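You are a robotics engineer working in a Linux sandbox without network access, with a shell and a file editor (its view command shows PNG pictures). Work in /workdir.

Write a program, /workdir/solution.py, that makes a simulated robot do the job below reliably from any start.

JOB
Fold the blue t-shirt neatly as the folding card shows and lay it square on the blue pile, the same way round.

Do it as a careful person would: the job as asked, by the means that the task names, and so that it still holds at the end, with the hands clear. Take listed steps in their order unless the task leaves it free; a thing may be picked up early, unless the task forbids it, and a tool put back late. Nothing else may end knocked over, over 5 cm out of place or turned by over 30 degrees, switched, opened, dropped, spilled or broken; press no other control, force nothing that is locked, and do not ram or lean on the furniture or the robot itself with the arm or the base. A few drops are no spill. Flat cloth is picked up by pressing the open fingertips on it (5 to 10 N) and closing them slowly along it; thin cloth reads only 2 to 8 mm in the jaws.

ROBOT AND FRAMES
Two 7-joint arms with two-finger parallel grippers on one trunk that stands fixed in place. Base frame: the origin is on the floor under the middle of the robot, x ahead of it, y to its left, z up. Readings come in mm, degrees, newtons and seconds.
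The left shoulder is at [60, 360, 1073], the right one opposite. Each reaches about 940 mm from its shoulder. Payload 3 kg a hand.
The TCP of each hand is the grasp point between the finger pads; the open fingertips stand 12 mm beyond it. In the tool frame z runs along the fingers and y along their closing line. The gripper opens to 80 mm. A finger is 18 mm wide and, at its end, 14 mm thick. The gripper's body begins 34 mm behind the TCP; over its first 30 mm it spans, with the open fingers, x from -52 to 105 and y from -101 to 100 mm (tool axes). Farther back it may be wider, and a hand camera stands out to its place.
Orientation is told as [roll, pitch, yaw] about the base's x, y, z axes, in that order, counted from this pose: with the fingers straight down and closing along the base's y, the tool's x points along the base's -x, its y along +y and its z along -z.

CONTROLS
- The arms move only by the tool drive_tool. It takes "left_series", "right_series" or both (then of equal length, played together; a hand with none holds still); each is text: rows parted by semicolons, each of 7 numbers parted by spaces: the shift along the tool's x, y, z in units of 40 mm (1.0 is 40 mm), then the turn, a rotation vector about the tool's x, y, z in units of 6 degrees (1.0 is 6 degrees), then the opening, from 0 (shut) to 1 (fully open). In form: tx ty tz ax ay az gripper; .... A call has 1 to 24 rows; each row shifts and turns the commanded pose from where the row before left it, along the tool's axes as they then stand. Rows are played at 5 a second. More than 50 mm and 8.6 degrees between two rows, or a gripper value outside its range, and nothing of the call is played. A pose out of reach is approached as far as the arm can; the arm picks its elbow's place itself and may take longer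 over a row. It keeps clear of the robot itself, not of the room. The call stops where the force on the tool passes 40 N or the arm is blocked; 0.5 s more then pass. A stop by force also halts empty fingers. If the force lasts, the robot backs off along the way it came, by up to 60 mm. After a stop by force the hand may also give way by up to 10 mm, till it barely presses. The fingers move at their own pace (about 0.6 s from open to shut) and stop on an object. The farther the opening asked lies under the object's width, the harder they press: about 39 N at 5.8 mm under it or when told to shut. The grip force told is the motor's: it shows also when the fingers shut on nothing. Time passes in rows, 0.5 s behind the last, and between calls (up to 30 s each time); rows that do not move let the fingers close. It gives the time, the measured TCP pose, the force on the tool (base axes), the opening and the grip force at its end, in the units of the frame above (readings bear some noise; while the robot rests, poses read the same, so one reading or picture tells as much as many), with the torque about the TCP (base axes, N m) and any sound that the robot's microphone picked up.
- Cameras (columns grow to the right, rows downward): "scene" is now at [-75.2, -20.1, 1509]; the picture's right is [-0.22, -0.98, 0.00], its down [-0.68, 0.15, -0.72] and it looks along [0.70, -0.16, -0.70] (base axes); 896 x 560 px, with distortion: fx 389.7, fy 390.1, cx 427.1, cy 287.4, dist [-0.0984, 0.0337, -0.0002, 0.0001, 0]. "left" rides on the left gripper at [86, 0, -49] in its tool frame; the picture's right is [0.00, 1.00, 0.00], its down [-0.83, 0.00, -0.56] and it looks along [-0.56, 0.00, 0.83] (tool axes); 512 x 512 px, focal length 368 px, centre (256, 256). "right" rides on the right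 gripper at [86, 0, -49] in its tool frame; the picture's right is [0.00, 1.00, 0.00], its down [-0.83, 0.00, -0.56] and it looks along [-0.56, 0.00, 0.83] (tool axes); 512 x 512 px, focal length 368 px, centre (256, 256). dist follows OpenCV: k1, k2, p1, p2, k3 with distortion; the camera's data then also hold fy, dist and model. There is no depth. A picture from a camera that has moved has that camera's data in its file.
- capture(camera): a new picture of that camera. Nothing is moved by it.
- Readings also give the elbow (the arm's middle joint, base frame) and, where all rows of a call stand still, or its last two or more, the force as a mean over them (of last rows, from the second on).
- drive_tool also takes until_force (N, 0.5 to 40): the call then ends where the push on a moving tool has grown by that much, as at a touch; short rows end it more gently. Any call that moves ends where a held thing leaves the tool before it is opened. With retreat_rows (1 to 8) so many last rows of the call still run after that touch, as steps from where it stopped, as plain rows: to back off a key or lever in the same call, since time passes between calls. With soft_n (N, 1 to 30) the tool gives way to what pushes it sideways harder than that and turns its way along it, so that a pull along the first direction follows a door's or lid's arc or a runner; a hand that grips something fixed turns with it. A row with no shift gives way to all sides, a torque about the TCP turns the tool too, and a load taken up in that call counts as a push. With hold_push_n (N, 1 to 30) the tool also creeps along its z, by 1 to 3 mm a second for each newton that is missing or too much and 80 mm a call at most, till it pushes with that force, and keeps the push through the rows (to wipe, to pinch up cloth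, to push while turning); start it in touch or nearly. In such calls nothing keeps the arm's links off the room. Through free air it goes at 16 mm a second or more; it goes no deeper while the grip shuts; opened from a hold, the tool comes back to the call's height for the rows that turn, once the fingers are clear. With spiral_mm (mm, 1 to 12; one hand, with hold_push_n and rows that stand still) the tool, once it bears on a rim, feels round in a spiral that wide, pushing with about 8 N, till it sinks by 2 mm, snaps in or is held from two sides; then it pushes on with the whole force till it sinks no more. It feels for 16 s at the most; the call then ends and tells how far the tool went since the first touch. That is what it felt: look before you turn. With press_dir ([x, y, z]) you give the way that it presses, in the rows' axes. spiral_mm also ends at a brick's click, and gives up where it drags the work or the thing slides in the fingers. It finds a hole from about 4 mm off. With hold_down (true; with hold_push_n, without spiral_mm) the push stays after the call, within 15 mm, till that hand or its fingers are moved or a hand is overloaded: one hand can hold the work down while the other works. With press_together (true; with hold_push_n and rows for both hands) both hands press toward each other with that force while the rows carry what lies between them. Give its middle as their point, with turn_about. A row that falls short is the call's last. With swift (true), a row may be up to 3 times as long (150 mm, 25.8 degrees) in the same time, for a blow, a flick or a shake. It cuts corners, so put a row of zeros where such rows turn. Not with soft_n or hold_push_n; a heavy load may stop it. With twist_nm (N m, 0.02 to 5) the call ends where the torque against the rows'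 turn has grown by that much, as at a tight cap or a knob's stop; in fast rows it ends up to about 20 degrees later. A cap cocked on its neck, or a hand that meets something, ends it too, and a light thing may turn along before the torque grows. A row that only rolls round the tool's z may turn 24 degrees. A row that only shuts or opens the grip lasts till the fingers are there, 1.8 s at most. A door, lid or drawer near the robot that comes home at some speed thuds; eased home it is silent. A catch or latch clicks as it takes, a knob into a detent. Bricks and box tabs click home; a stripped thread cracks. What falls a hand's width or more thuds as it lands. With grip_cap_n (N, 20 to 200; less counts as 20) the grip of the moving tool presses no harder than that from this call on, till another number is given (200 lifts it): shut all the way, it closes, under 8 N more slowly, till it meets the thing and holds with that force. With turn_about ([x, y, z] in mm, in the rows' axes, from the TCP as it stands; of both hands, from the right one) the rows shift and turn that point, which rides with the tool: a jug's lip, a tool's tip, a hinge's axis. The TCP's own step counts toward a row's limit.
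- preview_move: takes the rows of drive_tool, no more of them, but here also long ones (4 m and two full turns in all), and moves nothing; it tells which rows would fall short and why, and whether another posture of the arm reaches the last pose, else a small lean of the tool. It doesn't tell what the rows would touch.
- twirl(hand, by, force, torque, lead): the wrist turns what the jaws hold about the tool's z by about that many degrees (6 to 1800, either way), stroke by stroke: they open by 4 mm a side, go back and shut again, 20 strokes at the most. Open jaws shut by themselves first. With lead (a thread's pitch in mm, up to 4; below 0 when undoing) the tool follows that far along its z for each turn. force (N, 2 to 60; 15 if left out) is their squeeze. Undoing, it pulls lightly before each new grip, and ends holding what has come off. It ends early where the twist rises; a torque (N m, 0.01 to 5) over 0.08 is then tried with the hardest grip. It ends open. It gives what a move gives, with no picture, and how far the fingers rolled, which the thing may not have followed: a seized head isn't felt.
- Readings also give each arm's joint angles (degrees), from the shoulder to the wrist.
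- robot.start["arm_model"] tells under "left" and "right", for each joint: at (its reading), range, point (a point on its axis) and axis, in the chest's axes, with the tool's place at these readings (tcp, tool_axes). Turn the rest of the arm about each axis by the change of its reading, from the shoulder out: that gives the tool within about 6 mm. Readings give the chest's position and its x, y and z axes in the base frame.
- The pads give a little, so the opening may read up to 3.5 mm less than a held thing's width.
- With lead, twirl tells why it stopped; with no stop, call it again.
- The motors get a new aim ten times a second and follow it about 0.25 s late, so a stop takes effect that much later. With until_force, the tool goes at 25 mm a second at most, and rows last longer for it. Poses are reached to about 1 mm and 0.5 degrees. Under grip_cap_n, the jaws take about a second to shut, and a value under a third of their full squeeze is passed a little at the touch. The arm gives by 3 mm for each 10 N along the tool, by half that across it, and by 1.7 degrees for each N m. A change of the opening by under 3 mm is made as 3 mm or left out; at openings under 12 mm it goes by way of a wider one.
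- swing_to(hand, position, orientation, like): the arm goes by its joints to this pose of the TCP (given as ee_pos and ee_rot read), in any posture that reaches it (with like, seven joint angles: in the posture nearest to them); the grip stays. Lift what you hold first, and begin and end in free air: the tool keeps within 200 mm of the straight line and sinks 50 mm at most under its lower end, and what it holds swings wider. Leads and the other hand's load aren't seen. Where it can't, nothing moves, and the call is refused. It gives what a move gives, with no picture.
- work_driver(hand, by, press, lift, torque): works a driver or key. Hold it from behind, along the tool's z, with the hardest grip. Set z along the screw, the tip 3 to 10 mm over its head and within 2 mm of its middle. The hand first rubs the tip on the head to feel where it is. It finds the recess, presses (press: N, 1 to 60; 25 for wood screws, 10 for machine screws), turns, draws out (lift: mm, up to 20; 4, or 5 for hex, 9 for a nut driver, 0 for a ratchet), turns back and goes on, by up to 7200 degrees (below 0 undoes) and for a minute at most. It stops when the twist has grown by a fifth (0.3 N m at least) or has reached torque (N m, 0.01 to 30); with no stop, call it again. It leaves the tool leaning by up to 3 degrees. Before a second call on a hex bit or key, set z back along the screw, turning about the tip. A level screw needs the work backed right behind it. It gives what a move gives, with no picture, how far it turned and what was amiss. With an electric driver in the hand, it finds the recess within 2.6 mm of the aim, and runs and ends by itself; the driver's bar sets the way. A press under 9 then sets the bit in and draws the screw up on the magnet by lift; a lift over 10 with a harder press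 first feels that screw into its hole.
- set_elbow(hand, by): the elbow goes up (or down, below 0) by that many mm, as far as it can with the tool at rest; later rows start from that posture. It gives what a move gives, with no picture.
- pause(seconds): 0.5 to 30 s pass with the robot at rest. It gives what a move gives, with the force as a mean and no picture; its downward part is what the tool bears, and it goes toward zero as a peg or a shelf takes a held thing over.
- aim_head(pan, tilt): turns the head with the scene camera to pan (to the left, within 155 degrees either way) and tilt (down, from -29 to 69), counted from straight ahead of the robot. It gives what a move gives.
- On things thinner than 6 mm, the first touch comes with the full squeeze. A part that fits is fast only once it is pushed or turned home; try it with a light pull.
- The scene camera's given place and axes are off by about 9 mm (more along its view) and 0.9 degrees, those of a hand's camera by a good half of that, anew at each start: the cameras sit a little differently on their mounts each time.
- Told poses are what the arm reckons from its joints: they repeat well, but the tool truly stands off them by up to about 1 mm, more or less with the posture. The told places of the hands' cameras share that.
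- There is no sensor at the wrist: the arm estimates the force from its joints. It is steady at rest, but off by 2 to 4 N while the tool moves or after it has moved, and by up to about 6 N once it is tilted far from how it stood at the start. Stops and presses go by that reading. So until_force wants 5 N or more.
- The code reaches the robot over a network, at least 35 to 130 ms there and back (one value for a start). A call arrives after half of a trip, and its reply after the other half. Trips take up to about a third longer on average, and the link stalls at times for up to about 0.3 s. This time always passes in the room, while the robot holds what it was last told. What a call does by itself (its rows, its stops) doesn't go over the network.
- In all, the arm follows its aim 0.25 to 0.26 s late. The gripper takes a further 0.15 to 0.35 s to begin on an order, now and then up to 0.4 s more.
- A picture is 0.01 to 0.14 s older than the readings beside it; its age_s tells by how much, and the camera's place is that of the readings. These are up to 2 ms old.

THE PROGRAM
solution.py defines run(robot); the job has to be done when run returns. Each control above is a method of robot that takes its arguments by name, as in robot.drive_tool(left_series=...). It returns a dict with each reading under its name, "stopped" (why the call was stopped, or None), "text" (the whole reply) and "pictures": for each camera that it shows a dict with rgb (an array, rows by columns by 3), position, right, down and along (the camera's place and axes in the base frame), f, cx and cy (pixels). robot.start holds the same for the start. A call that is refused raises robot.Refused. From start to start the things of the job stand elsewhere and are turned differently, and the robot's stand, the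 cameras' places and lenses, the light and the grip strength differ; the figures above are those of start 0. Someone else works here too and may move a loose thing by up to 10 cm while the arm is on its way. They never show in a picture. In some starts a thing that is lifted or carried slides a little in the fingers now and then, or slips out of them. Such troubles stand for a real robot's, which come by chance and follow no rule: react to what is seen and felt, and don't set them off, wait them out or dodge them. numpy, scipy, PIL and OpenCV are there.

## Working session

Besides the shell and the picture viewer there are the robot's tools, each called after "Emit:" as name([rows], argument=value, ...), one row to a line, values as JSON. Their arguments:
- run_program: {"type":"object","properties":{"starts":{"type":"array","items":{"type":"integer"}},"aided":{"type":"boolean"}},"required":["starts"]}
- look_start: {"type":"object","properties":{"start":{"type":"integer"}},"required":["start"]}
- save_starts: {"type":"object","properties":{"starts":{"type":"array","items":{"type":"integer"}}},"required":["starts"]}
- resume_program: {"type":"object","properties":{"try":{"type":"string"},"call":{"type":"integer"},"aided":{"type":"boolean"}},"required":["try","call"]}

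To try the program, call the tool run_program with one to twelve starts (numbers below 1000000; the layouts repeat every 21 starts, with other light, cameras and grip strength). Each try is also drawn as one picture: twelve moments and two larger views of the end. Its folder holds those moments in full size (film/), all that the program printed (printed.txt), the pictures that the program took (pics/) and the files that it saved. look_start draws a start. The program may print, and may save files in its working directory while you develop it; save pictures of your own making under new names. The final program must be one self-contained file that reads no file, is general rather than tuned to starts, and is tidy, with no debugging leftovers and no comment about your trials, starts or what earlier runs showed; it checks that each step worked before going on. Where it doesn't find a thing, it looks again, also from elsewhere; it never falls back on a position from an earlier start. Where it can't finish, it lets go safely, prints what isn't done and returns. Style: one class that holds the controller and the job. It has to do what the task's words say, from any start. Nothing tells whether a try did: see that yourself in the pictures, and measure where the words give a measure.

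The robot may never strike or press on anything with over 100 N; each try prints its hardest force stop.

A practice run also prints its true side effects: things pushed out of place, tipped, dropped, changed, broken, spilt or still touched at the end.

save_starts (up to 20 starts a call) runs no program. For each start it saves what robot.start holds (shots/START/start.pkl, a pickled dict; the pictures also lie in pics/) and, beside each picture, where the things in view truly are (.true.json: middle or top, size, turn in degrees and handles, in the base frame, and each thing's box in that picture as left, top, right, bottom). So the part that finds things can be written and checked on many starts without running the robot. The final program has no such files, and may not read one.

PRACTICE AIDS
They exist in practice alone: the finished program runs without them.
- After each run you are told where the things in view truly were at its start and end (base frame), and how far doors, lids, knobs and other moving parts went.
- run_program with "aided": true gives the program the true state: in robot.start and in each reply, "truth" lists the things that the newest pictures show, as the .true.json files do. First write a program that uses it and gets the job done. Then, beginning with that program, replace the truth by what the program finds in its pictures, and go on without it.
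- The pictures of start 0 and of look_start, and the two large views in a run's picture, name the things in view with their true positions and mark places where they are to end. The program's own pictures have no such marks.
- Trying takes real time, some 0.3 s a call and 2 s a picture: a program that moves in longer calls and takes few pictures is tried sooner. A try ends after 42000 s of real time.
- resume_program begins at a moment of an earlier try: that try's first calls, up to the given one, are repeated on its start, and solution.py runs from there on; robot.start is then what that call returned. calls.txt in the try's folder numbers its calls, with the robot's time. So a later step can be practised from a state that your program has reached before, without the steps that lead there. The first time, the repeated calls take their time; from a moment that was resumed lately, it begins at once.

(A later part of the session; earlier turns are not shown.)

```bash
cd /workdir; cat dev/sol.py | sed -n 420,880p
```

```text
        def misses(mount):
            miss = self.triangulate([self.shifted(p, mount) for p in pictures], tracks)[1]
            soft = miss / (1 + (miss ** 2).sum(1, keepdims=True)) ** 0.4
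            return np.r_[soft.ravel() / 0.7, mount / (5, 5, 5, 0.5, 0.5, 0.5)]

        return least_squares(misses, np.zeros(6)).x

    # ------------------------------------------------------ getting ready

    def park(self):
        self.move(**{h: ((400, 620 * SIDE[h], 1100), self.attitude(0), 1.0) for h in HANDS})

    def get_ready(self):
        for _ in range(3):
            self.survey()
            if self.calibrate() and self.find_front_edge():
                return self.feel_table()
        raise self.Failed("the shirt could not be made out from near")

    def survey(self):
        """Find the shirt and the pile roughly, from the head, turning it if need be."""
        self.park()
        for pan in (None, -15, -35, 5):
            if pan is not None:
                self.state.update(self.robot.aim_head(pan=pan, tilt=45))
            self.overview = self.look("scene")
            things = self.outlines([self.overview], self.at((750, -200), 20), (400, 950), 3.0, 25000)
            if len(things) >= 2:
                pile = max(things, key=lambda o: self.area(o) / np.prod(self.box(o, 0)[2:]))
                self.pile = self.box(pile, 0)
                self.heap = next(o for o in things if o is not pile)
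                return
        raise self.Failed("the shirt and the pile were not both found")

    def calibrate(self):
        """Look at the shirt from several sides to learn how the hand cameras sit."""
        middle = self.middle(self.heap)
        spots = {h: self.at(middle + (-25, 170 * SIDE[h] + 20), 25) for h in HANDS}
        pictures = {h: [] for h in HANDS}
        views = ((0, -22, 270, (0, 0)), (-60, 0, 250, (0, 0)), (0, 10, 330, (0, 0)),
                 (0, -10, 220, (-50, 0)), (70, 0, 270, (-20, 0)))
        for yaw, lean, distance, aside in views:
            self.move(**{h: [self.camera_pose(h, spots[h] + (*aside, 0), distance, self.attitude(yaw, lean)), ()]
                         for h in HANDS})
            for h in HANDS:
                pictures[h].append(self.look(h))
        for h in HANDS:
            mount = self.fit_mount(pictures[h], spots[h])
            if mount is None:
                return False
            self.mount[h] += mount
        return True

    def find_front_edge(self):
        """The table's front edge: the strongest straight step from dark to light near the robot."""
        y = self.middle(self.heap)[1]
        near = self.heap[:, 0].min()
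        spots = {h: self.at((near, y + 190 * SIDE[h]), 0) for h in HANDS}
        self.move(**{h: [self.camera_pose(h, spots[h], 380, self.attitude(0, -30)), ()] for h in HANDS})
        pictures = [self.look(h) for h in HANDS]
        things = self.outlines([*pictures, self.overview], self.at((near + 130, y), 12), (220, 340))
        if not things:
            return False
        self.heap = things[0]
        edges = []
        for picture, spot in zip(pictures, spots.values()):
            plane = self.grid(spot - (90, 0, 0), (130, 150))
            pixels = self.project(picture, plane)
            light = cv2.remap(np.log(picture["rgb"].sum(2, dtype=np.float32) + 30), pixels, None, cv2.INTER_LINEAR)
            cloth = cv2.remap(self.blue(picture), pixels, None, cv2.INTER_LINEAR) > 0
            light = cv2.GaussianBlur(light, (9, 3), 0)
            rise = (light[6:] - light[:-6]) * (cv2.dilate(cloth.astype(np.uint8), np.ones((13, 5)))[3:-3] == 0)
            edges.append(plane[3 + np.percentile(rise, 40, axis=1).argmax(), 0, 0])
        self.edge = np.mean(edges)
        self.found = edges
        return np.ptp(edges) < 30

    def feel_table(self):
        spot = (self.edge + 90, self.heap[:, 1].max() + 150)
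        self.move(left=[(self.at(spot, 160), self.attitude(0)), (self.at(spot, 40),)])
        self.move(left=(self.at(spot, -15),), step=5, turn=8, until_force=6)
        if not self.state["stopped"]:
            raise self.Failed("the table top was not felt")
        self.table = self.measured("left")[0][2] - FINGERTIP
        self.move(left=(self.at(spot, 160),))

    def find_pile(self):
        """Look straight down on the pile, from anew if it is not where it was expected; give its outline."""
        axes = self.attitude(90, 22, -90)
        for _ in range(4):
            pictures = []
            for aside in (-70, 0):
                eye = self.at(self.pile[0] + (aside - 15, 0), 450)
                self.move(right=[(eye - axes @ CAMERA_IN_TOOL, axes, 1.0), ()])
                pictures.insert(0, self.look("right"))
            centre = self.at(self.pile[0], 40)
            tracks = self.track(pictures, centre)
            centre[2] = np.median(self.triangulate(pictures, tracks)[0][:, 2]) if len(tracks) > 3 else centre[2]
            self.pile_face = centre[2]
            things = self.outlines(pictures[:1], centre, (270, 220), least=50000)
            if not things:
                self.survey()
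                continue
            self.pile = self.box(things[0], 0)
            if np.linalg.norm(self.pile[0] - centre[:2]) < 35:
                return things[0]
        raise self.Failed("the pile was not found")

    def view_shirt(self, height, spots, least, most):
        """The shirt's outline at that height, seen from over two spots in y; its depth and length must fit the limits."""
        axes = self.attitude(0, -8)
        right = self.pile[0][1] + self.pile[3] / 2 + 25
        centre = self.at((self.edge + 220, (right + 480) / 2), height)
        for ahead, aside in ((30, 0), (80, 40), (0, -40)):
            self.move(**{h: [(self.at((self.edge + ahead, y + aside), 440) - axes @ CAMERA_IN_TOOL, axes, 1.0), ()]
                         for h, y in zip(HANDS, spots)})
            for h in HANDS:
                self.relax(h)
            things = self.outlines([self.look(h) for h in HANDS], centre, (320, (480 - right) / 2))
            self.found = things and np.ptp(things[0], axis=0)
            self.note("viewed")
            if things and (least < np.ptp(things[0], axis=0)).all() and (np.ptp(things[0], axis=0) < most).all():
                return things[0]
        raise self.Failed("the shirt does not lie as the last step should have left it")

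    # ------------------------------------------------------------- the job

    def level_grip(self, hand, xy, height, yaw, toward, lean=0, most=21):
        """Fingertips at xy and that height over the table, leant about their closing line as far as the reach needs."""
        axes = self.pose(hand, self.at(xy, 20), yaw, lean, toward, most=most, spare=0)[1]
        fingers = axes[:, 2]
        return self.at(xy, height + 9 * np.hypot(*fingers[:2])) - FINGERTIP * fingers, axes

    @staticmethod
    def profile(outline, azimuth, step=5.0):
        """Points along the near (180) or far (0) side of an outline, from right to left."""
        sign = np.cos(np.radians(azimuth))
        y = np.arange(outline[:, 1].min() + step, outline[:, 1].max() - step, step)
        return np.array([(sign * (sign * outline[abs(outline[:, 1] - v) <= 3, 0]).max(), v) for v in y])

    @staticmethod
    def line(points):
        """The first coordinate where the second is 0, and the slope, of the line that most points lie on."""
        x, y = np.transpose(points)
        return least_squares(lambda k: k[0] + k[1] * y - x, np.polyfit(y, x, 1)[::-1], loss="cauchy", f_scale=3).x

    def find_tip(self, hand, xy, height, azimuth):
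        """The tip of cloth that points toward an azimuth near a spot; NaN if there is none."""
        things = self.outlines([self.look(hand)], self.at(xy, height), (45, 45), least=500)
        return self.farthest(things[0], azimuth) if things else np.full(2, np.nan)

    def find_side(self):
        """The topmost hem corner, the tip of the cuff on the same side, and how the heap is turned."""
        near = self.profile(self.heap, 180)
        near = near[near[:, 1] < near[-1, 1] - 110]
        notch = np.argmax(near[4:, 0] - near[:-4, 0])
        turn = -np.degrees(np.arctan(self.line(near[notch + 6:])[1]))
        rough = self.farthest(self.heap[self.heap[:, 1] > near[-1, 1]], turn + 12), near[notch] + (0, 8)
        poses = (self.camera_pose("left", self.at(rough[0] - (25, 10), 10), 230, self.attitude(-70, 12, 70)),
                 self.camera_pose("right", self.at(rough[1] + (10, -10), 10), 230, self.attitude(0, -25)))
        self.move(**{h: [pose, ()] for h, pose in zip(HANDS, poses)})
        tips = self.find_tip("left", rough[0], 15, turn + 12), self.find_tip("right", rough[1], 10, turn + 135)
        return (*tips, turn) if np.abs(np.subtract(tips, rough)).max() < 40 else None

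    def take_side(self):
        """Pinch the hem corner and the cuff that belong to one side of the shirt."""
        for deeper in (0, 0, 2, 4, 4):
            side = self.find_side()
            if side is not None:
                corner, cuff, turn = side
                out, left = self.heading(turn)[:2], self.heading(turn + 90)[:2]
                for yaw in turn + np.arange(-105, -50, 5):
                    hem = self.level_grip("left", corner - (8 + deeper) * out - 22 * left, 8, yaw, yaw)
                    if self.overreach("left", *hem) < 1:
                        break
                sleeve = self.level_grip("right", cuff + (9 + deeper) * out - 17 * left, 3.5, turn - 15, turn - 15)
                grips = {"left": hem, "right": sleeve}
                self.move(**{h: [(p + 40 * UP, axes, 0.38), ()] for h, (p, axes) in grips.items()})
                moved = np.linalg.norm(self.find_tip("right", cuff, 10, turn + 135) - cuff)
                self.found = side, moved
                if moved < 15 and self.pinch(grips, 0.38, 1.4):
                    return
                self.move(**{h: (self.aim[h][0] + 120 * UP,) for h in HANDS})
            self.survey()
            self.find_front_edge()
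        raise self.Failed("the hem corner and the cuff could not be picked up")

    def side_pose(self, x, height, lean, skew=0.0):
        """The cuff at that x and height, the hem corner farther out by the skew."""
        span = np.sqrt(545 ** 2 - skew ** 2)
        y = 290 - 0.2 * min(height, 540)
        return {"left": self.pose("left", self.at((x + skew, y), height), -90, lean, 0, spare=10),
                "right": self.pose("right", self.at((x, y - span), height), 90, lean, 0, spare=10)}

    def spread(self):
        """Lift the shirt by its side and lay it face down, from the far side toward the robot."""
        spine = max(self.edge + 165, 725)
        first = {h: (self.aim[h][0] + 90 * UP,) for h in HANDS}
        half = {"left": self.pose("left", self.at((700, 190), 350), -80, 15),
                "right": self.pose("right", self.at((640, -250), 370), 50, 15)}
        self.follow([first, half] + [self.side_pose(640, 750, 45)] * 3, step=80)
        self.note("hanging")
        way = [(700, 740, 47), (760, 725, 52), (815, 700, 57), (860, 650, 60), (890, 585, 60), (895, 520, 58),
               (850, 465, 55, 55), (spine + 65, 405, 50, 112)]
        way += [(spine - 335 + height, height, height / 8, 112) for height in (330, 255, 180, 110)]
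        way += [(spine - 290, 60, 3, 112), (spine - 338, 36, 0, 112)]
        self.follow([self.side_pose(*point) for point in way], step=140)
        self.note("spread")

    def fold_near_side(self):
        """Carry the side that is held over the back, the cuff in a wider arc than the hem corner."""
        arcs = {"left": (self.p.get("hem_radius", 86), 55, 0), "right": (self.p.get("cuff_radius", 212), 148, 35)}
        self.follow([{h: (self.at(self.aim[h][0][:2] + (radius * (1 - np.cos(a)), 0), 28 + height * np.sin(a)),
                          self.attitude(turn * a / np.pi - 90 * SIDE[h]))
                      for h, (radius, height, turn) in arcs.items()}
                     for a in np.radians((40, 70, 105, 145, 180))], step=70)
        self.let_go(0, self.p.get("near_sweep", 0))

    def take_folded_side(self):
        """Pinch the folded near side at the hem and at the shoulder."""
        opening = 0.45
        for deeper in (0, 3, 6):
            side = self.profile(self.view_shirt(6, (190, -200), (250, 580), (520, 760)), 180, 2)
            x, slope = self.line(side[30:-10])
            along = side[side[:, 0] < x + slope * side[:, 1] + 12]
            ends = {"left": along[-1, 1] - 22 - deeper, "right": along[0, 1] + 22 + deeper}
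            if not 520 < ends["left"] - ends["right"] < 680:
                continue
            spots = {h: (side[abs(side[:, 1] - y) < 10, 0].min() + 40 * opening - 4 + deeper, y) for h, y in ends.items()}
            self.found = spots
            if self.pinch({h: self.level_grip(h, spots[h], 8, -90 * SIDE[h], 0) for h in HANDS}, opening, 2.2):
                return
        raise self.Failed("the shirt did not come to lie spread, with one side folded in")

    def fold_far_side(self):
        """Lift the shirt by its folded side and lay its body down over the other side."""
        self.take_folded_side()
        left, right = (self.aim[h][0] for h in HANDS)
        span, middle = np.linalg.norm(left - right), (left[1] + right[1]) / 2
        goal = 312 - span / 2

        def both(x, height, lean, y, stretch, sag=0.0):
            return {h: self.pose(h, self.at((x, y + SIDE[h] * (span + stretch) / 2), height - sag * (h == "left")),
                                 -90 * SIDE[h], lean, 0, spare=10) for h in HANDS}

        taut = self.p.get("stretch", 38)
        way = [(left[0] + 10, 70, 0, middle, 5), (left[0] + 110, 240, 15, middle, 15),
               (800, 440, 40, (middle + goal) / 2, 25), (870, 530, 55, goal, taut)]
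        self.follow([both(*point) for point in way], step=70)
        self.note("peeled")
        back, top, sag, out = (self.p.get(k, v) for k, v in (("back", 55), ("top", 265), ("sag", 10), ("out", 274)))
        way = [(885, 520, 55, 0), (self.edge + 96, 380, 30, sag)] + [(self.edge - back, top, 10, sag)] * 2
        self.follow([both(x, height, lean, goal, taut, low) for x, height, lean, low in way], step=45, turn=12)
        self.note("dragged back")
        way = [(0, top - 8, taut, sag), (0.3, 225, taut, sag), (0.57, 165, taut), (0.81, 92, taut), (0.94, 45, 24), (1, 26, 12), (1, 26, 12)]
        self.follow([both(self.edge + s * out, height, 0, goal, *rest) for s, height, *rest in way], step=52, turn=12)
        self.note("laid")
        self.let_go(0, 30)

    def take_across(self, middle, turn, width, inset, thickness, roll=0.0):
        """Pinch all layers at two spots on a line that runs away from the robot.

        The near hand pinches first and then leans back, to make room for the far arm.
        """
        opening = self.p.get("open", 0.8)
        half = width / 2 - inset
        far, near = (middle + SIDE[h] * half * self.heading(turn)[:2] for h in HANDS)
        lean = np.degrees(np.arcsin(np.clip((near[0] - 470) / 287, 0.38, 0.62)))
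        tip = Rotation.from_rotvec(roll * self.heading(turn), degrees=True).as_matrix()

        def grip(hand, xy, height, lean=0):
            position, axes = self.level_grip(hand, xy, height, turn - 180 * (hand == "left"), turn, lean)
            return position, tip @ axes

        def take(hand, pose):
            for least in (6.2, 5, 3):
                if self.pinch({hand: pose}, opening, least, self.p.get("force", 8), self.p.get("rows", 4), 49):
                    return
            raise self.Failed("the layers of the shirt could not be picked up together")

        first = grip("right", near, thickness, lean - self.p.get("near_twist", 10))
        self.found = far, near, turn, width, lean
        self.move(left=(self.at(far + (-70, 260), 260), self.attitude(-110), opening),
                  right=[(first[0] + (0, -120, 220), None, opening), (first[0] + 90 * UP, first[1])])
        take("right", first)
        held = {"left": grip("left", far, thickness), "right": grip("right", near, thickness + 6, lean)}
        self.move(step=80, right=held["right"], left=[(held["left"][0] + (-15, 130, 150), held["left"][1]), (held["left"][0] + 70 * UP,)])
        take("left", held["left"])
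        back = Rotation.from_euler("z", -turn, degrees=True).as_matrix()
        self.grasp = {h: (np.array([SIDE[h] * half, 0, 0]), back @ tip.T @ held[h][1]) for h in HANDS}

    def fold_pose(self, middle, turn, tips, taut):
        """Both hands on a fold whose middle is given, turned about the vertical and each tipped about the fold.

        Taut hands draw apart a little and turn inward, which keeps the hanging sides from splaying.
        """
        spin = Rotation.from_euler("z", turn, degrees=True).as_matrix()
        poses = {}
        for h, tip in zip(HANDS, tips):
            offset, axes = self.grasp[h]
            twist = self.p.get("twist", 10) * taut * (h == "left")
            axes = spin @ Rotation.from_euler("yx", (twist, -tip), degrees=True).as_matrix() @ axes
            lip = middle + spin @ (offset + (SIDE[h] * taut * self.p.get("draw", 0) / 2, 0, 0))
            axes = self.within_reach(h, lip - FINGERTIP * axes[:, 2], axes, spare=8)
            poses[h] = lip - FINGERTIP * axes[:, 2], axes
        return poses

    def part_hands(self):
        self.move(step=80, left=(self.aim["left"][0] + (-20, 160, 90),), right=(self.aim["right"][0] + (0, -160, 90),))
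        self.move(left=((500, 450, 1100), self.attitude(-80)), right=(self.aim["right"][0] + (60, -120, 60), self.attitude(45)))
        self.relax("right")

    def fold_hem(self):
        """Lift the shirt across its middle, so that the hem comes to the collar, and lay it face down."""
        outline = self.view_shirt(10, (230, -150), (235, 620), (340, 740))
        near, far = self.profile(outline, 180), self.profile(outline, 0)
        y = outline[:, 1].min() + self.p.get("length", 371)
        turn = -np.degrees(np.arctan(self.line((near + far)[16:-4] / 2)[1]))
        here = abs(near[:, 1] - y) < 60
        edges = np.median(near[here, 0]), np.median(far[here, 0])
        x = np.mean(edges)
        self.take_across(np.array([x, y]), turn, np.ptp(edges), self.p.get("inset", 44), 4)

        def both(y, height, aloft):
            tip = aloft * np.interp(y, (100, 330), (14, 27))
            return self.fold_pose(self.at((x, y), height), turn * (height < 100) * aloft, (tip, -tip), aloft)

        way = ((y, 55, 0.4), (y, 190, 1), (y + 30, 290, 1), (y + 120, 360, 1), (350, 378, 1), (365, 385, 1), (365, 385, 1))
        self.follow([both(*point) for point in way], step=50)
        self.note("lifted")
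        turn = 0
        way = ((358, 375, 1), (335, 340, 1), (295, 295, 1), (190, 190, 1), (105, 95, 0.8), (62, 45, 0.3), (40, 25, 0), (40, 25, 0))
        self.follow([both(*point) for point in way], step=50)
        self.note("laid")
        self.let_go(-90, 30)

    def fetch_pile(self):
        """Press on the pile's top and slide it to where both hands reach over it.

        Its near half must stay borne by the table, so it is turned toward the left arm instead of drawn closer.
        """
        self.part_hands()
        if self.middle(self.find_pile())[0] > self.pile[0][0]:
            raise self.Failed("the pile's collar does not point away from the robot")
        self.home = self.pile
        goal, turn, press = np.array([self.edge + 110, self.p.get("pile_y", -245)]), self.p.get("pile_turn", 20), 14
        for _ in range(4):
            start, top = self.pile[0], self.pile_face + FINGERTIP - self.table
            self.move(right=[(self.at(start, top + 70), self.attitude(45), 1.0), (self.at(start, top + 20),)])
            self.move(right=(self.at(start, top - 25),), step=5, turn=8, until_force=6)
            self.pile_top = self.measured("right")[0][2] - FINGERTIP
            self.play({"right": [(*self.aim["right"], 1.0)] * 2}, hold_push_n=press)
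            way = [(self.aim["right"][0] + (*(1.02 * t * (goal - start)), 0), self.attitude(45 + t * (turn - self.pile[1])))
                   for t in (0.005, 0.02, 0.055, 1)]
            self.move(right=way, step=32, turn=8, hold_push_n=press)
            self.note("dragged")
            self.pile = self.aim["right"][0][:2], *self.pile[1:]
            self.move(step=45, right=(self.aim["right"][0] + 90 * UP,))
            self.find_pile()
            self.found = self.home, self.pile
            out, left = self.pile[0] - goal
            if -12 < out < 20 and abs(left) < 22 and abs(self.pile[1] - turn) < 7:
                return
        raise self.Failed("the pile could not be brought within reach")

    def take_packet(self):
        """Pinch the folded shirt at the fold that lies opposite its collar."""
        outline = self.view_shirt(14, (290, 0), (235, 300), (360, 420))
        end = outline[abs(outline[:, 1] - outline[:, 1].min() - 55) < 25, 0]
        middle = (end.min() + end.max()) / 2
        sides = np.median(end[end < middle]), np.median(end[end > middle])
        x = np.mean(sides)
        fold = outline[(abs(outline[:, 0] - x) < 100) & (outline[:, 1] < outline[:, 1].min() + 80)]
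        y, slope = self.line((fold - (x, 0))[:, ::-1])
        turn = np.degrees(np.arctan(slope))
        spot = np.array([x, y + 40 * self.p.get("open", 0.8) - self.p.get("margin", 14)])
        self.take_across(spot, turn, np.ptp(sides), self.p.get("inset2", 46), 7, self.p.get("roll", 6))
        return spot, turn

    def lay_on_pile(self):
        """Lift the folded shirt, swing it round and lay it face up on the pile, collar first."""
        spot, turn = self.take_packet()
        way = ((0, 60, 0.4), (30, 190, 1), (50, 300, 1), (50, 380, 1))
        self.follow([self.fold_pose(self.at(spot + (0, s), height), turn, (14 * t, -14 * t), t) for s, height, t in way], step=45)
        self.note("lifted")
        centre = np.array([*self.pile[0], self.pile_top])
        along, across = self.heading(self.pile[1]), self.pile[1] + 90
        start, over = self.at(spot + (0, 50), 380), centre + 90 * along + 390 * UP
        way = ((0, 0.2, 0.25, -10), (0.1, 0.7, 0.5, -5), (0.3, 1, 0.75, 0), (0.6, 1, 1, 5), (1, 1, 1, 10))
        self.follow([self.fold_pose(start + (over - start) * (t, t, z), turn + (across - turn) * swung, (14 + 18 * t, tip), 1)
                     for t, z, swung, tip in way], step=45, turn=12)
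        self.note("carried")
        end, last = self.p.get("end", -145), self.p.get("last", 12)
        way = [(s, 380 + (212 - s) / 8, 28 + s / 16, 10 + s / 16) for s in (130, 170, 212)] + [(204, 355, 40, 20)]
        way += [(184 + (end + 50 - 184) * t, 320 - 250 * t, 40 - (40 - last) * t, 15 + (last - 15) * t * t) for t in np.linspace(0, 1, 7)]
        way += [(end + 18, 38, last, last)] + [(end, 24, last, last)] * 2
        self.follow([self.fold_pose(centre + s * along + z * UP, across, tips, min(1, z / 200)) for s, z, *tips in way], step=140)
        self.note("laid")
        self.let_go(across + 90, 30)
        self.check_stack()

    def check_stack(self):
        """The shirt must lie on the pile and reach no farther beyond it than the card allows."""
        pile, bare = self.pile, self.pile_face
        self.clear_pile()
        frame = np.array([self.heading(pile[1] + side)[:2] for side in (0, 90)])
        beyond = np.abs((self.find_pile() - pile[0]) @ frame.T).max(0) - np.array(pile[2:]) / 2
        self.found = beyond, self.pile_face - bare
        if self.pile_face < bare + 10 or beyond.max() > 28:
            raise self.Failed("the shirt does not lie within the pile's edges")
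        self.pile = pile

    def clear_pile(self):
        self.move(left=((500, 450, 1100), self.attitude(-80)), right=(self.at(self.pile[0] - (30, 100), 300), self.attitude(90)))
        self.relax("right")

    def push_pile(self, face, depth, goal, turn):
        """Push the pile ahead of the open fingertips, which bear low on a face, along a curve to a place and turn."""
        lean = self.p.get("push_lean", 14)
        start, distance = self.pile[0], np.linalg.norm(goal - self.pile[0])
        curve = CubicHermiteSpline((0, 1), (start, goal), [distance * self.heading(a + face)[:2] for a in (self.pile[1], turn)])

        def behind(t, gap=0.0, height=0.0):
            azimuth = self.azimuth(curve(t, 1))
            axes = self.attitude(azimuth - 2 * face, lean, azimuth)
            tips = self.at(curve(t), height + 1.5 + 9 * np.sin(np.radians(lean))) - (depth / 2 + 9 + gap) * self.heading(azimuth)
            return tips - FINGERTIP * axes[:, 2], axes, 1.0

        self.move(right=[behind(0, 32, height) for height in (150, 40, 12, 12)])
        self.move(right=[behind(0, 26), behind(0, 12)], step=15)
        self.note("beside")
        way = [behind(t) for t in (0, *np.linspace(8 / distance, 1, 2 + int(distance / 28)))]
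        try:
            self.move(right=way, step=30)
        except self.Failed:
            pass
        self.note("pushed")
        now = self.measured("right")[0]
        t = np.clip(np.linalg.norm(now - way[0][0]) / np.linalg.norm(way[-1][0] - way[0][0]), 0, 1)
        self.pile = curve(t), *self.pile[1:]
        self.move(right=[behind(t, 30, 4), behind(t, 45, 150)], step=60)

    def return_pile(self):
        """Steer the pile back to where it was found, and make up what is missing by straight pushes."""
        self.clear_pile()
        centre, turn, length, width = self.home
        for _ in range(5):
            ahead, aside = (self.heading(self.pile[1] + face)[:2] for face in (0, -90))
            out, right = np.array([ahead, aside]) @ (centre - self.pile[0])
            if right > 250:
                self.push_pile(-90, width, centre, turn)
            elif right > 20:
                self.push_pile(-90, width, self.pile[0] + right * aside, self.pile[1])
            elif out > 20:
                self.push_pile(0, length, self.pile[0] + out * ahead, self.pile[1])
            else:
                break
            self.find_pile()
        if np.linalg.norm(centre - self.pile[0]) > 40:
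            raise self.Failed("the pile is not back in its place")
```

```bash
cd /workdir; cat dev/hook.py dev/r15.py dev/ed.py dev/ev.py; ls runs | tail -30
```

```text
import os, time, pickle, traceback
RUN = os.getcwd()
START = int(RUN.split('start')[-1].split('_')[0]) if 'start' in RUN else 0
class Spy:
    def __init__(s, robot): s.r = robot; s.start = robot.start; s.Refused = robot.Refused; s.n = 0; s.truth = robot.start.get('truth')
    def __getattr__(s, name):
        def f(**kw):
            out = getattr(s.r, name)(**kw); s.n += 1
            if out.get('truth'): s.truth = out['truth']
            if out.get('stopped') and 'until_force' not in kw: open('log.txt', 'a').write('   STOP call %d %s %s\n' % (s.n, name, str(out['stopped'])[:150]))
            if name != 'capture': open('texts.txt', 'a').write('#%d %s %s\n%s\n' % (s.n, name, {k: str(v)[:60] for k, v in kw.items()}, out.get('text', '')[:900]))
            return out
        return f
class Dev(ShirtFolder):
    shots = ('hanging', 'spread', 'peeled', 'dragged back', 'lifted', 'carried', 'laid')
    def log(s, text): open('log.txt', 'a').write(text+'\n')
    def note(s, tag):
        if tag in s.shots: s.tag = tag; s.look('scene')
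        if tag in ('carried', 'touched down', 'laid') and s.p.get('watch'): s.tag = tag; s.look('left')
        if tag == 'pinched':
            for h in HANDS:
                if s.opening[h] == 0 and (h == 'left' or s.stage in ('takeside', 'foldfarside') or s.opening['left'] > 0): s.tag = tag; s.look(h)
        l = s.state; t = [t for t in (s.robot.truth or []) if t.get('name') == 'blue t-shirt']
        i = lambda v: str(np.round(v).astype(int).tolist()).replace(' ', '')
        x = '%d %s t%.1f L%s w%.1f R%s w%.1f' % (s.robot.n, tag, l['time'], i(l['left_ee_pos']), l['left_grip_width'], i(l['right_ee_pos']), l['right_grip_width'])
        if s.p.get('joints'): x += ' J%s%s' % (i(l['left_joint angles']), i(l['right_joint angles']))
        if tag in ('hanging', 'peeled', 'stretched', 'lifted'): x += ' F%s%s' % (i(l['left_force']), i(l['right_force']))
        if tag in ('over', 'pressed', 'pinched'): x += ' F%.0f,%.0f' % (l['left_force'][2], l['right_force'][2])
        elif t: x += ' own%s neck%s o%.2f top%d' % (i(t[0]['own_corners']), i(t[0]['neck']), t[0]['lies_open'], t[0]['top_z']) + (' box'+i(t[0]['corners']) if tag.startswith('==') else '')
        if tag in ('dragged', 'pushed', 'beside', '== fetch_pile', '== return_pile', '== final', '== find_pile', '== lay_on_pile'):
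            x += ' F%s ' % i(l['right_force']) + ' '.join('%s%s/%s' % (t['name'][:12], i(t.get('centre', t.get('top', t.get('middle', 0)))), t.get('yaw')) for t in (s.robot.truth or []) if t.get('name') != 'blue t-shirt')
        s.log(x+' @'+time.strftime('%H:%M'))
        s.save()
    def save(s):
        pickle.dump({k: v for k, v in s.__dict__.items() if k not in ('robot', 'state', 'pictures', 'overview')}, open('state%03d.pkl' % s.robot.n, 'wb'))
    def send(s, rows, **o):
        super().send(rows, **o)
        if not o and (s.miss(rows, -1) > 12 or s.state['stopped']):
            s.log('   SHORT call %d %s %s' % (s.robot.n, {h: (np.round(r[-1][0]).tolist(), np.round(s.measured(h)[0]).tolist()) for h, r in rows.items()}, str(s.state['stopped'])+' | '.join(l for l in s.state['text'].split('\n') if 'row' in l or 'short' in l)[:300]))
    def look(s, camera):
        p = super().look(camera); os.makedirs('v', exist_ok=True)
        name = 'v/%03d_%s_%s' % (s.robot.n, getattr(s, 'tag', 'x').replace(' ', ''), camera); s.tag = getattr(s, 'stage', 'x')
        cv2.imwrite(name+'.jpg', p['rgb'][..., ::-1], [cv2.IMWRITE_JPEG_QUALITY, 96])
        pickle.dump({k: (np.packbits(v) if k == 'free' else v) for k, v in p.items() if k != 'rgb'}, open(name+'.cam', 'wb'))
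        return p
    def stages(s, *names):
        try:
            for n in names:
                s.tag = s.stage = n.replace('_', ''); s.found = None; getattr(s, n)(); s.note('== '+n)
                if s.found is not None: s.log('   found '+repr(s.found).replace('array', '').replace('np.float64', '').replace('\n', ''))
        except Exception:
            s.log(traceback.format_exc())
        if 'find_pile' in names:
            s.log('pile %s top %s edge %s table %s mount %s' % tuple(getattr(s, k, None) for k in ('pile', 'pile_top', 'edge', 'table', 'mount')))
    def attempt(s, step, undone):
        n = step.__name__; s.tag = s.stage = n.replace('_', ''); s.found = None
        def logged():
            try: step()
            except Exception: s.log(traceback.format_exc()); raise
        ok = super().attempt(logged, undone); s.note('== '+n+('' if ok else ' FAILED'))
        if s.found is not None: s.log('   found '+repr(s.found).replace('array', '').replace('np.float64', '').replace('\n', ''))
        return ok
    def check_stack(s):
        s.log('   found '+repr(s.found).replace('array', '').replace('np.float64', '').replace('\n', '')); s.tag = s.stage = 'checkstack'; super().check_stack()
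    def final(s):
        for lean, z in ((-20, 200),):
            axes = s.attitude(90, lean, -90) if lean > 0 else s.attitude(90, 20, 90) 
            eye = s.at(s.pile[0] + (-30, 0), z) if lean > 0 else s.at(s.pile[0] + (-60, -330), z)
            if lean < 0: axes = s.attitude(0, 25, 0); eye = s.at(s.pile[0] + (-380, 0), 200)
            s.move(right=[(eye - axes @ CAMERA_IN_TOOL, axes, 1.0), ()]); s.look('right')
    def watch(s):
        s.p['watch'] = dict(left=[((620, 400, 1080), s.attitude(-45, 20, -60)), ((720, 120, 1020), s.attitude(-90, 45, -90))])
    def restore(s, run, n):
        s.__dict__.update(pickle.load(open('/workdir/runs/%s/state%03d.pkl' % (run, n), 'rb'))); s.robot.n = n
np.set_printoptions(precision=1, suppress=True, legacy='1.25')
def run(robot):
    s = Dev(Spy(robot)); k=START%12; s.p['joints']=1; s.shots=()
    margin=[12,18][k%2]
    s.p.update(inset=[38,43,48][k//2%3],margin=margin,roll=[6,10][k//6],end=-183+46-round(.8*(margin-4)))
    s.log(str(s.p))
    s.work(); s.stages('final')
    s.log('edge %s table %s'%(s.edge,s.table))
import re
s=open('/workdir/dev/sol.py').read()
def rep(a,b,n=1):
    global s
    assert s.count(a)>=1,a
    s=s.replace(a,b) if n==0 else s.replace(a,b,n)
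def swap(name,new):
    global s
    m=re.search(r'    def %s\(.*?(?=\n    def |\n    @static|\n    # ---|\Z)'%name,s,re.S); assert m,name
    s=s[:m.start()]+new.strip('\n')+'\n'+s[m.end():]
def done(): open('/workdir/dev/sol.py','w').write(s)
"""top views and height maps in the pile's frame: ev.py batch [cols]"""
import sys,glob,pickle,cv2,re,numpy as np
exec(open('dev/sol.py').read())
def load(f):
    p=pickle.load(open(f[:-4]+'.cam','rb')); p['rgb']=cv2.imread(f)[...,::-1]; p['free']=np.unpackbits(p['free']).reshape(p['rgb'].shape[:2]); return p
s=ShirtFolder.__new__(ShirtFolder); tiles=[]; hts=[]
for d in sorted(glob.glob('runs/%s_start*'%sys.argv[1]),key=lambda d:int(d.split('start')[1])):
    fs=sorted(glob.glob(d+'/v/*_returnpile_right.jpg')); L=open(d+'/log.txt').read().split('\n')
    l=[l for l in L if '== return_pile' in l or '== final' in l]
    if len(fs)<2 or not l: print(d,'unfinished'); continue
    l=l[0]
    pc=[np.array(eval(m)) for m in re.findall(r'folded blue (\[.*?\])',l)]; yaw=[float(m) for m in re.findall(r'folded blue \[.*?\]/(\S+)',l)]
    k=int(np.argmax([p[2] for p in pc])); pc=pc[k]; yaw=yaw[k]+90
    P=[load(fs[-1]),load(fs[-2])]; A=np.array([s.heading(yaw),s.heading(yaw+90),UP]); flat=s.grid((0,0,0),(225,180))@A+(pc[0],pc[1],0)
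    zs=np.arange(765,835,1.5); cost=[]
    for z in zs:
        v=[]
        for p in P:
            g=cv2.remap(np.log(p['rgb'].sum(2,dtype=np.float32)+30),s.project(p,flat+z*UP),None,cv2.INTER_LINEAR); g=cv2.GaussianBlur(g,(0,0),.9); g-=cv2.GaussianBlur(g,(0,0),4); v.append(g/np.sqrt(cv2.GaussianBlur(g*g,(0,0),5)+1e-6))
        cost.append(cv2.GaussianBlur(v[0]*v[1],(0,0),7))
    cost=np.array(cost); H=zs[cost.argmax(0)]-779; q=cost.max(0)
    px=s.project(P[0],flat+792*UP); im=cv2.remap(np.ascontiguousarray(P[0]['rgb'][...,::-1]),px,None,cv2.INTER_LINEAR); im=cv2.convertScaleAbs(im,alpha=190/np.percentile(im[100:350,80:280,0],60))
    o=(s.outlines(P[:1],np.array([pc[0],pc[1],792.]),(250,220),least=50000)[0]-pc[:2])@A[:2,:2].T
    m=np.zeros(H.shape,np.uint8); cv2.fillPoly(m,[(o[:,::-1]+(180,225)).astype(np.int32)],1)
    ok=(cv2.erode(m,np.ones((15,15)))>0)&(q>.3)
    col=cv2.applyColorMap(np.clip(H*255/45,0,255).astype(np.uint8),cv2.COLORMAP_JET)*ok[...,None]
    for t in (im,col): cv2.rectangle(t,(180-143,225-186),(180+143,225+186),(0,255,255),1)
    top=int(re.search(r'top(\d+)',l).group(1))-779; med=np.median(H[ok]); neck=(np.array(eval(re.search(r'neck(\S+)',l).group(1)))-pc)@A.T
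    side=lambda sg:np.array([(sg*o[abs(o[:,0]-x)<3,1]).max() for x in range(-160,110,10)]); le,ri=side(1),side(-1)
    ne=np.array([o[abs(o[:,1]-y)<3,0].min() for y in range(-110,111,10)])
    par=' '.join(re.findall(r": ([-\d.]+)[,}]",L[0][L[0].find('),')+1:]))
    print('%-4s %-22s med %2.0f p99 %2.0f top %2d up %2.0f | near %4.0f/%4.0f neck %3.0f,%3.0f | left %3.0f/%3.0f right %3.0f/%3.0f'%(d.split('start')[1],par,med,np.percentile(H[ok],99),top,top-med,np.median(ne),ne.min(),*neck[:2],np.median(le),le.max(),np.median(ri),ri.max()))
    for t,out in ((im,tiles),(col,hts)):
        t=np.ascontiguousarray(t[::-1,::-1]).astype(np.uint8); cv2.putText(t,d.split('start')[1]+' ('+par+') up %.0f'%(top-med),(5,20),0,.55,(0,0,255) if out is tiles else (255,255,255),2); out.append(t)
for out,f,sc in ((tiles,'a',.9),(hts,'b',.6)):
    while len(out)%6: out.append(out[0]*0)
    cv2.imwrite('pics/%s.jpg'%f,cv2.resize(np.vstack([np.hstack(out[i:i+6]) for i in range(0,len(out),6)]),None,fx=sc,fy=sc,interpolation=cv2.INTER_AREA))
029_start4
029_start5
029_start6
029_start7
029_start8
029_start9
030_start12
030_start13
030_start14
030_start15
030_start16
030_start17
030_start18
030_start19
030_start20
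030_start21
030_start22
030_start23
031_start24
031_start25
031_start26
031_start27
031_start28
031_start29
031_start30
031_start31
031_start32
031_start33
031_start34
031_start35
```

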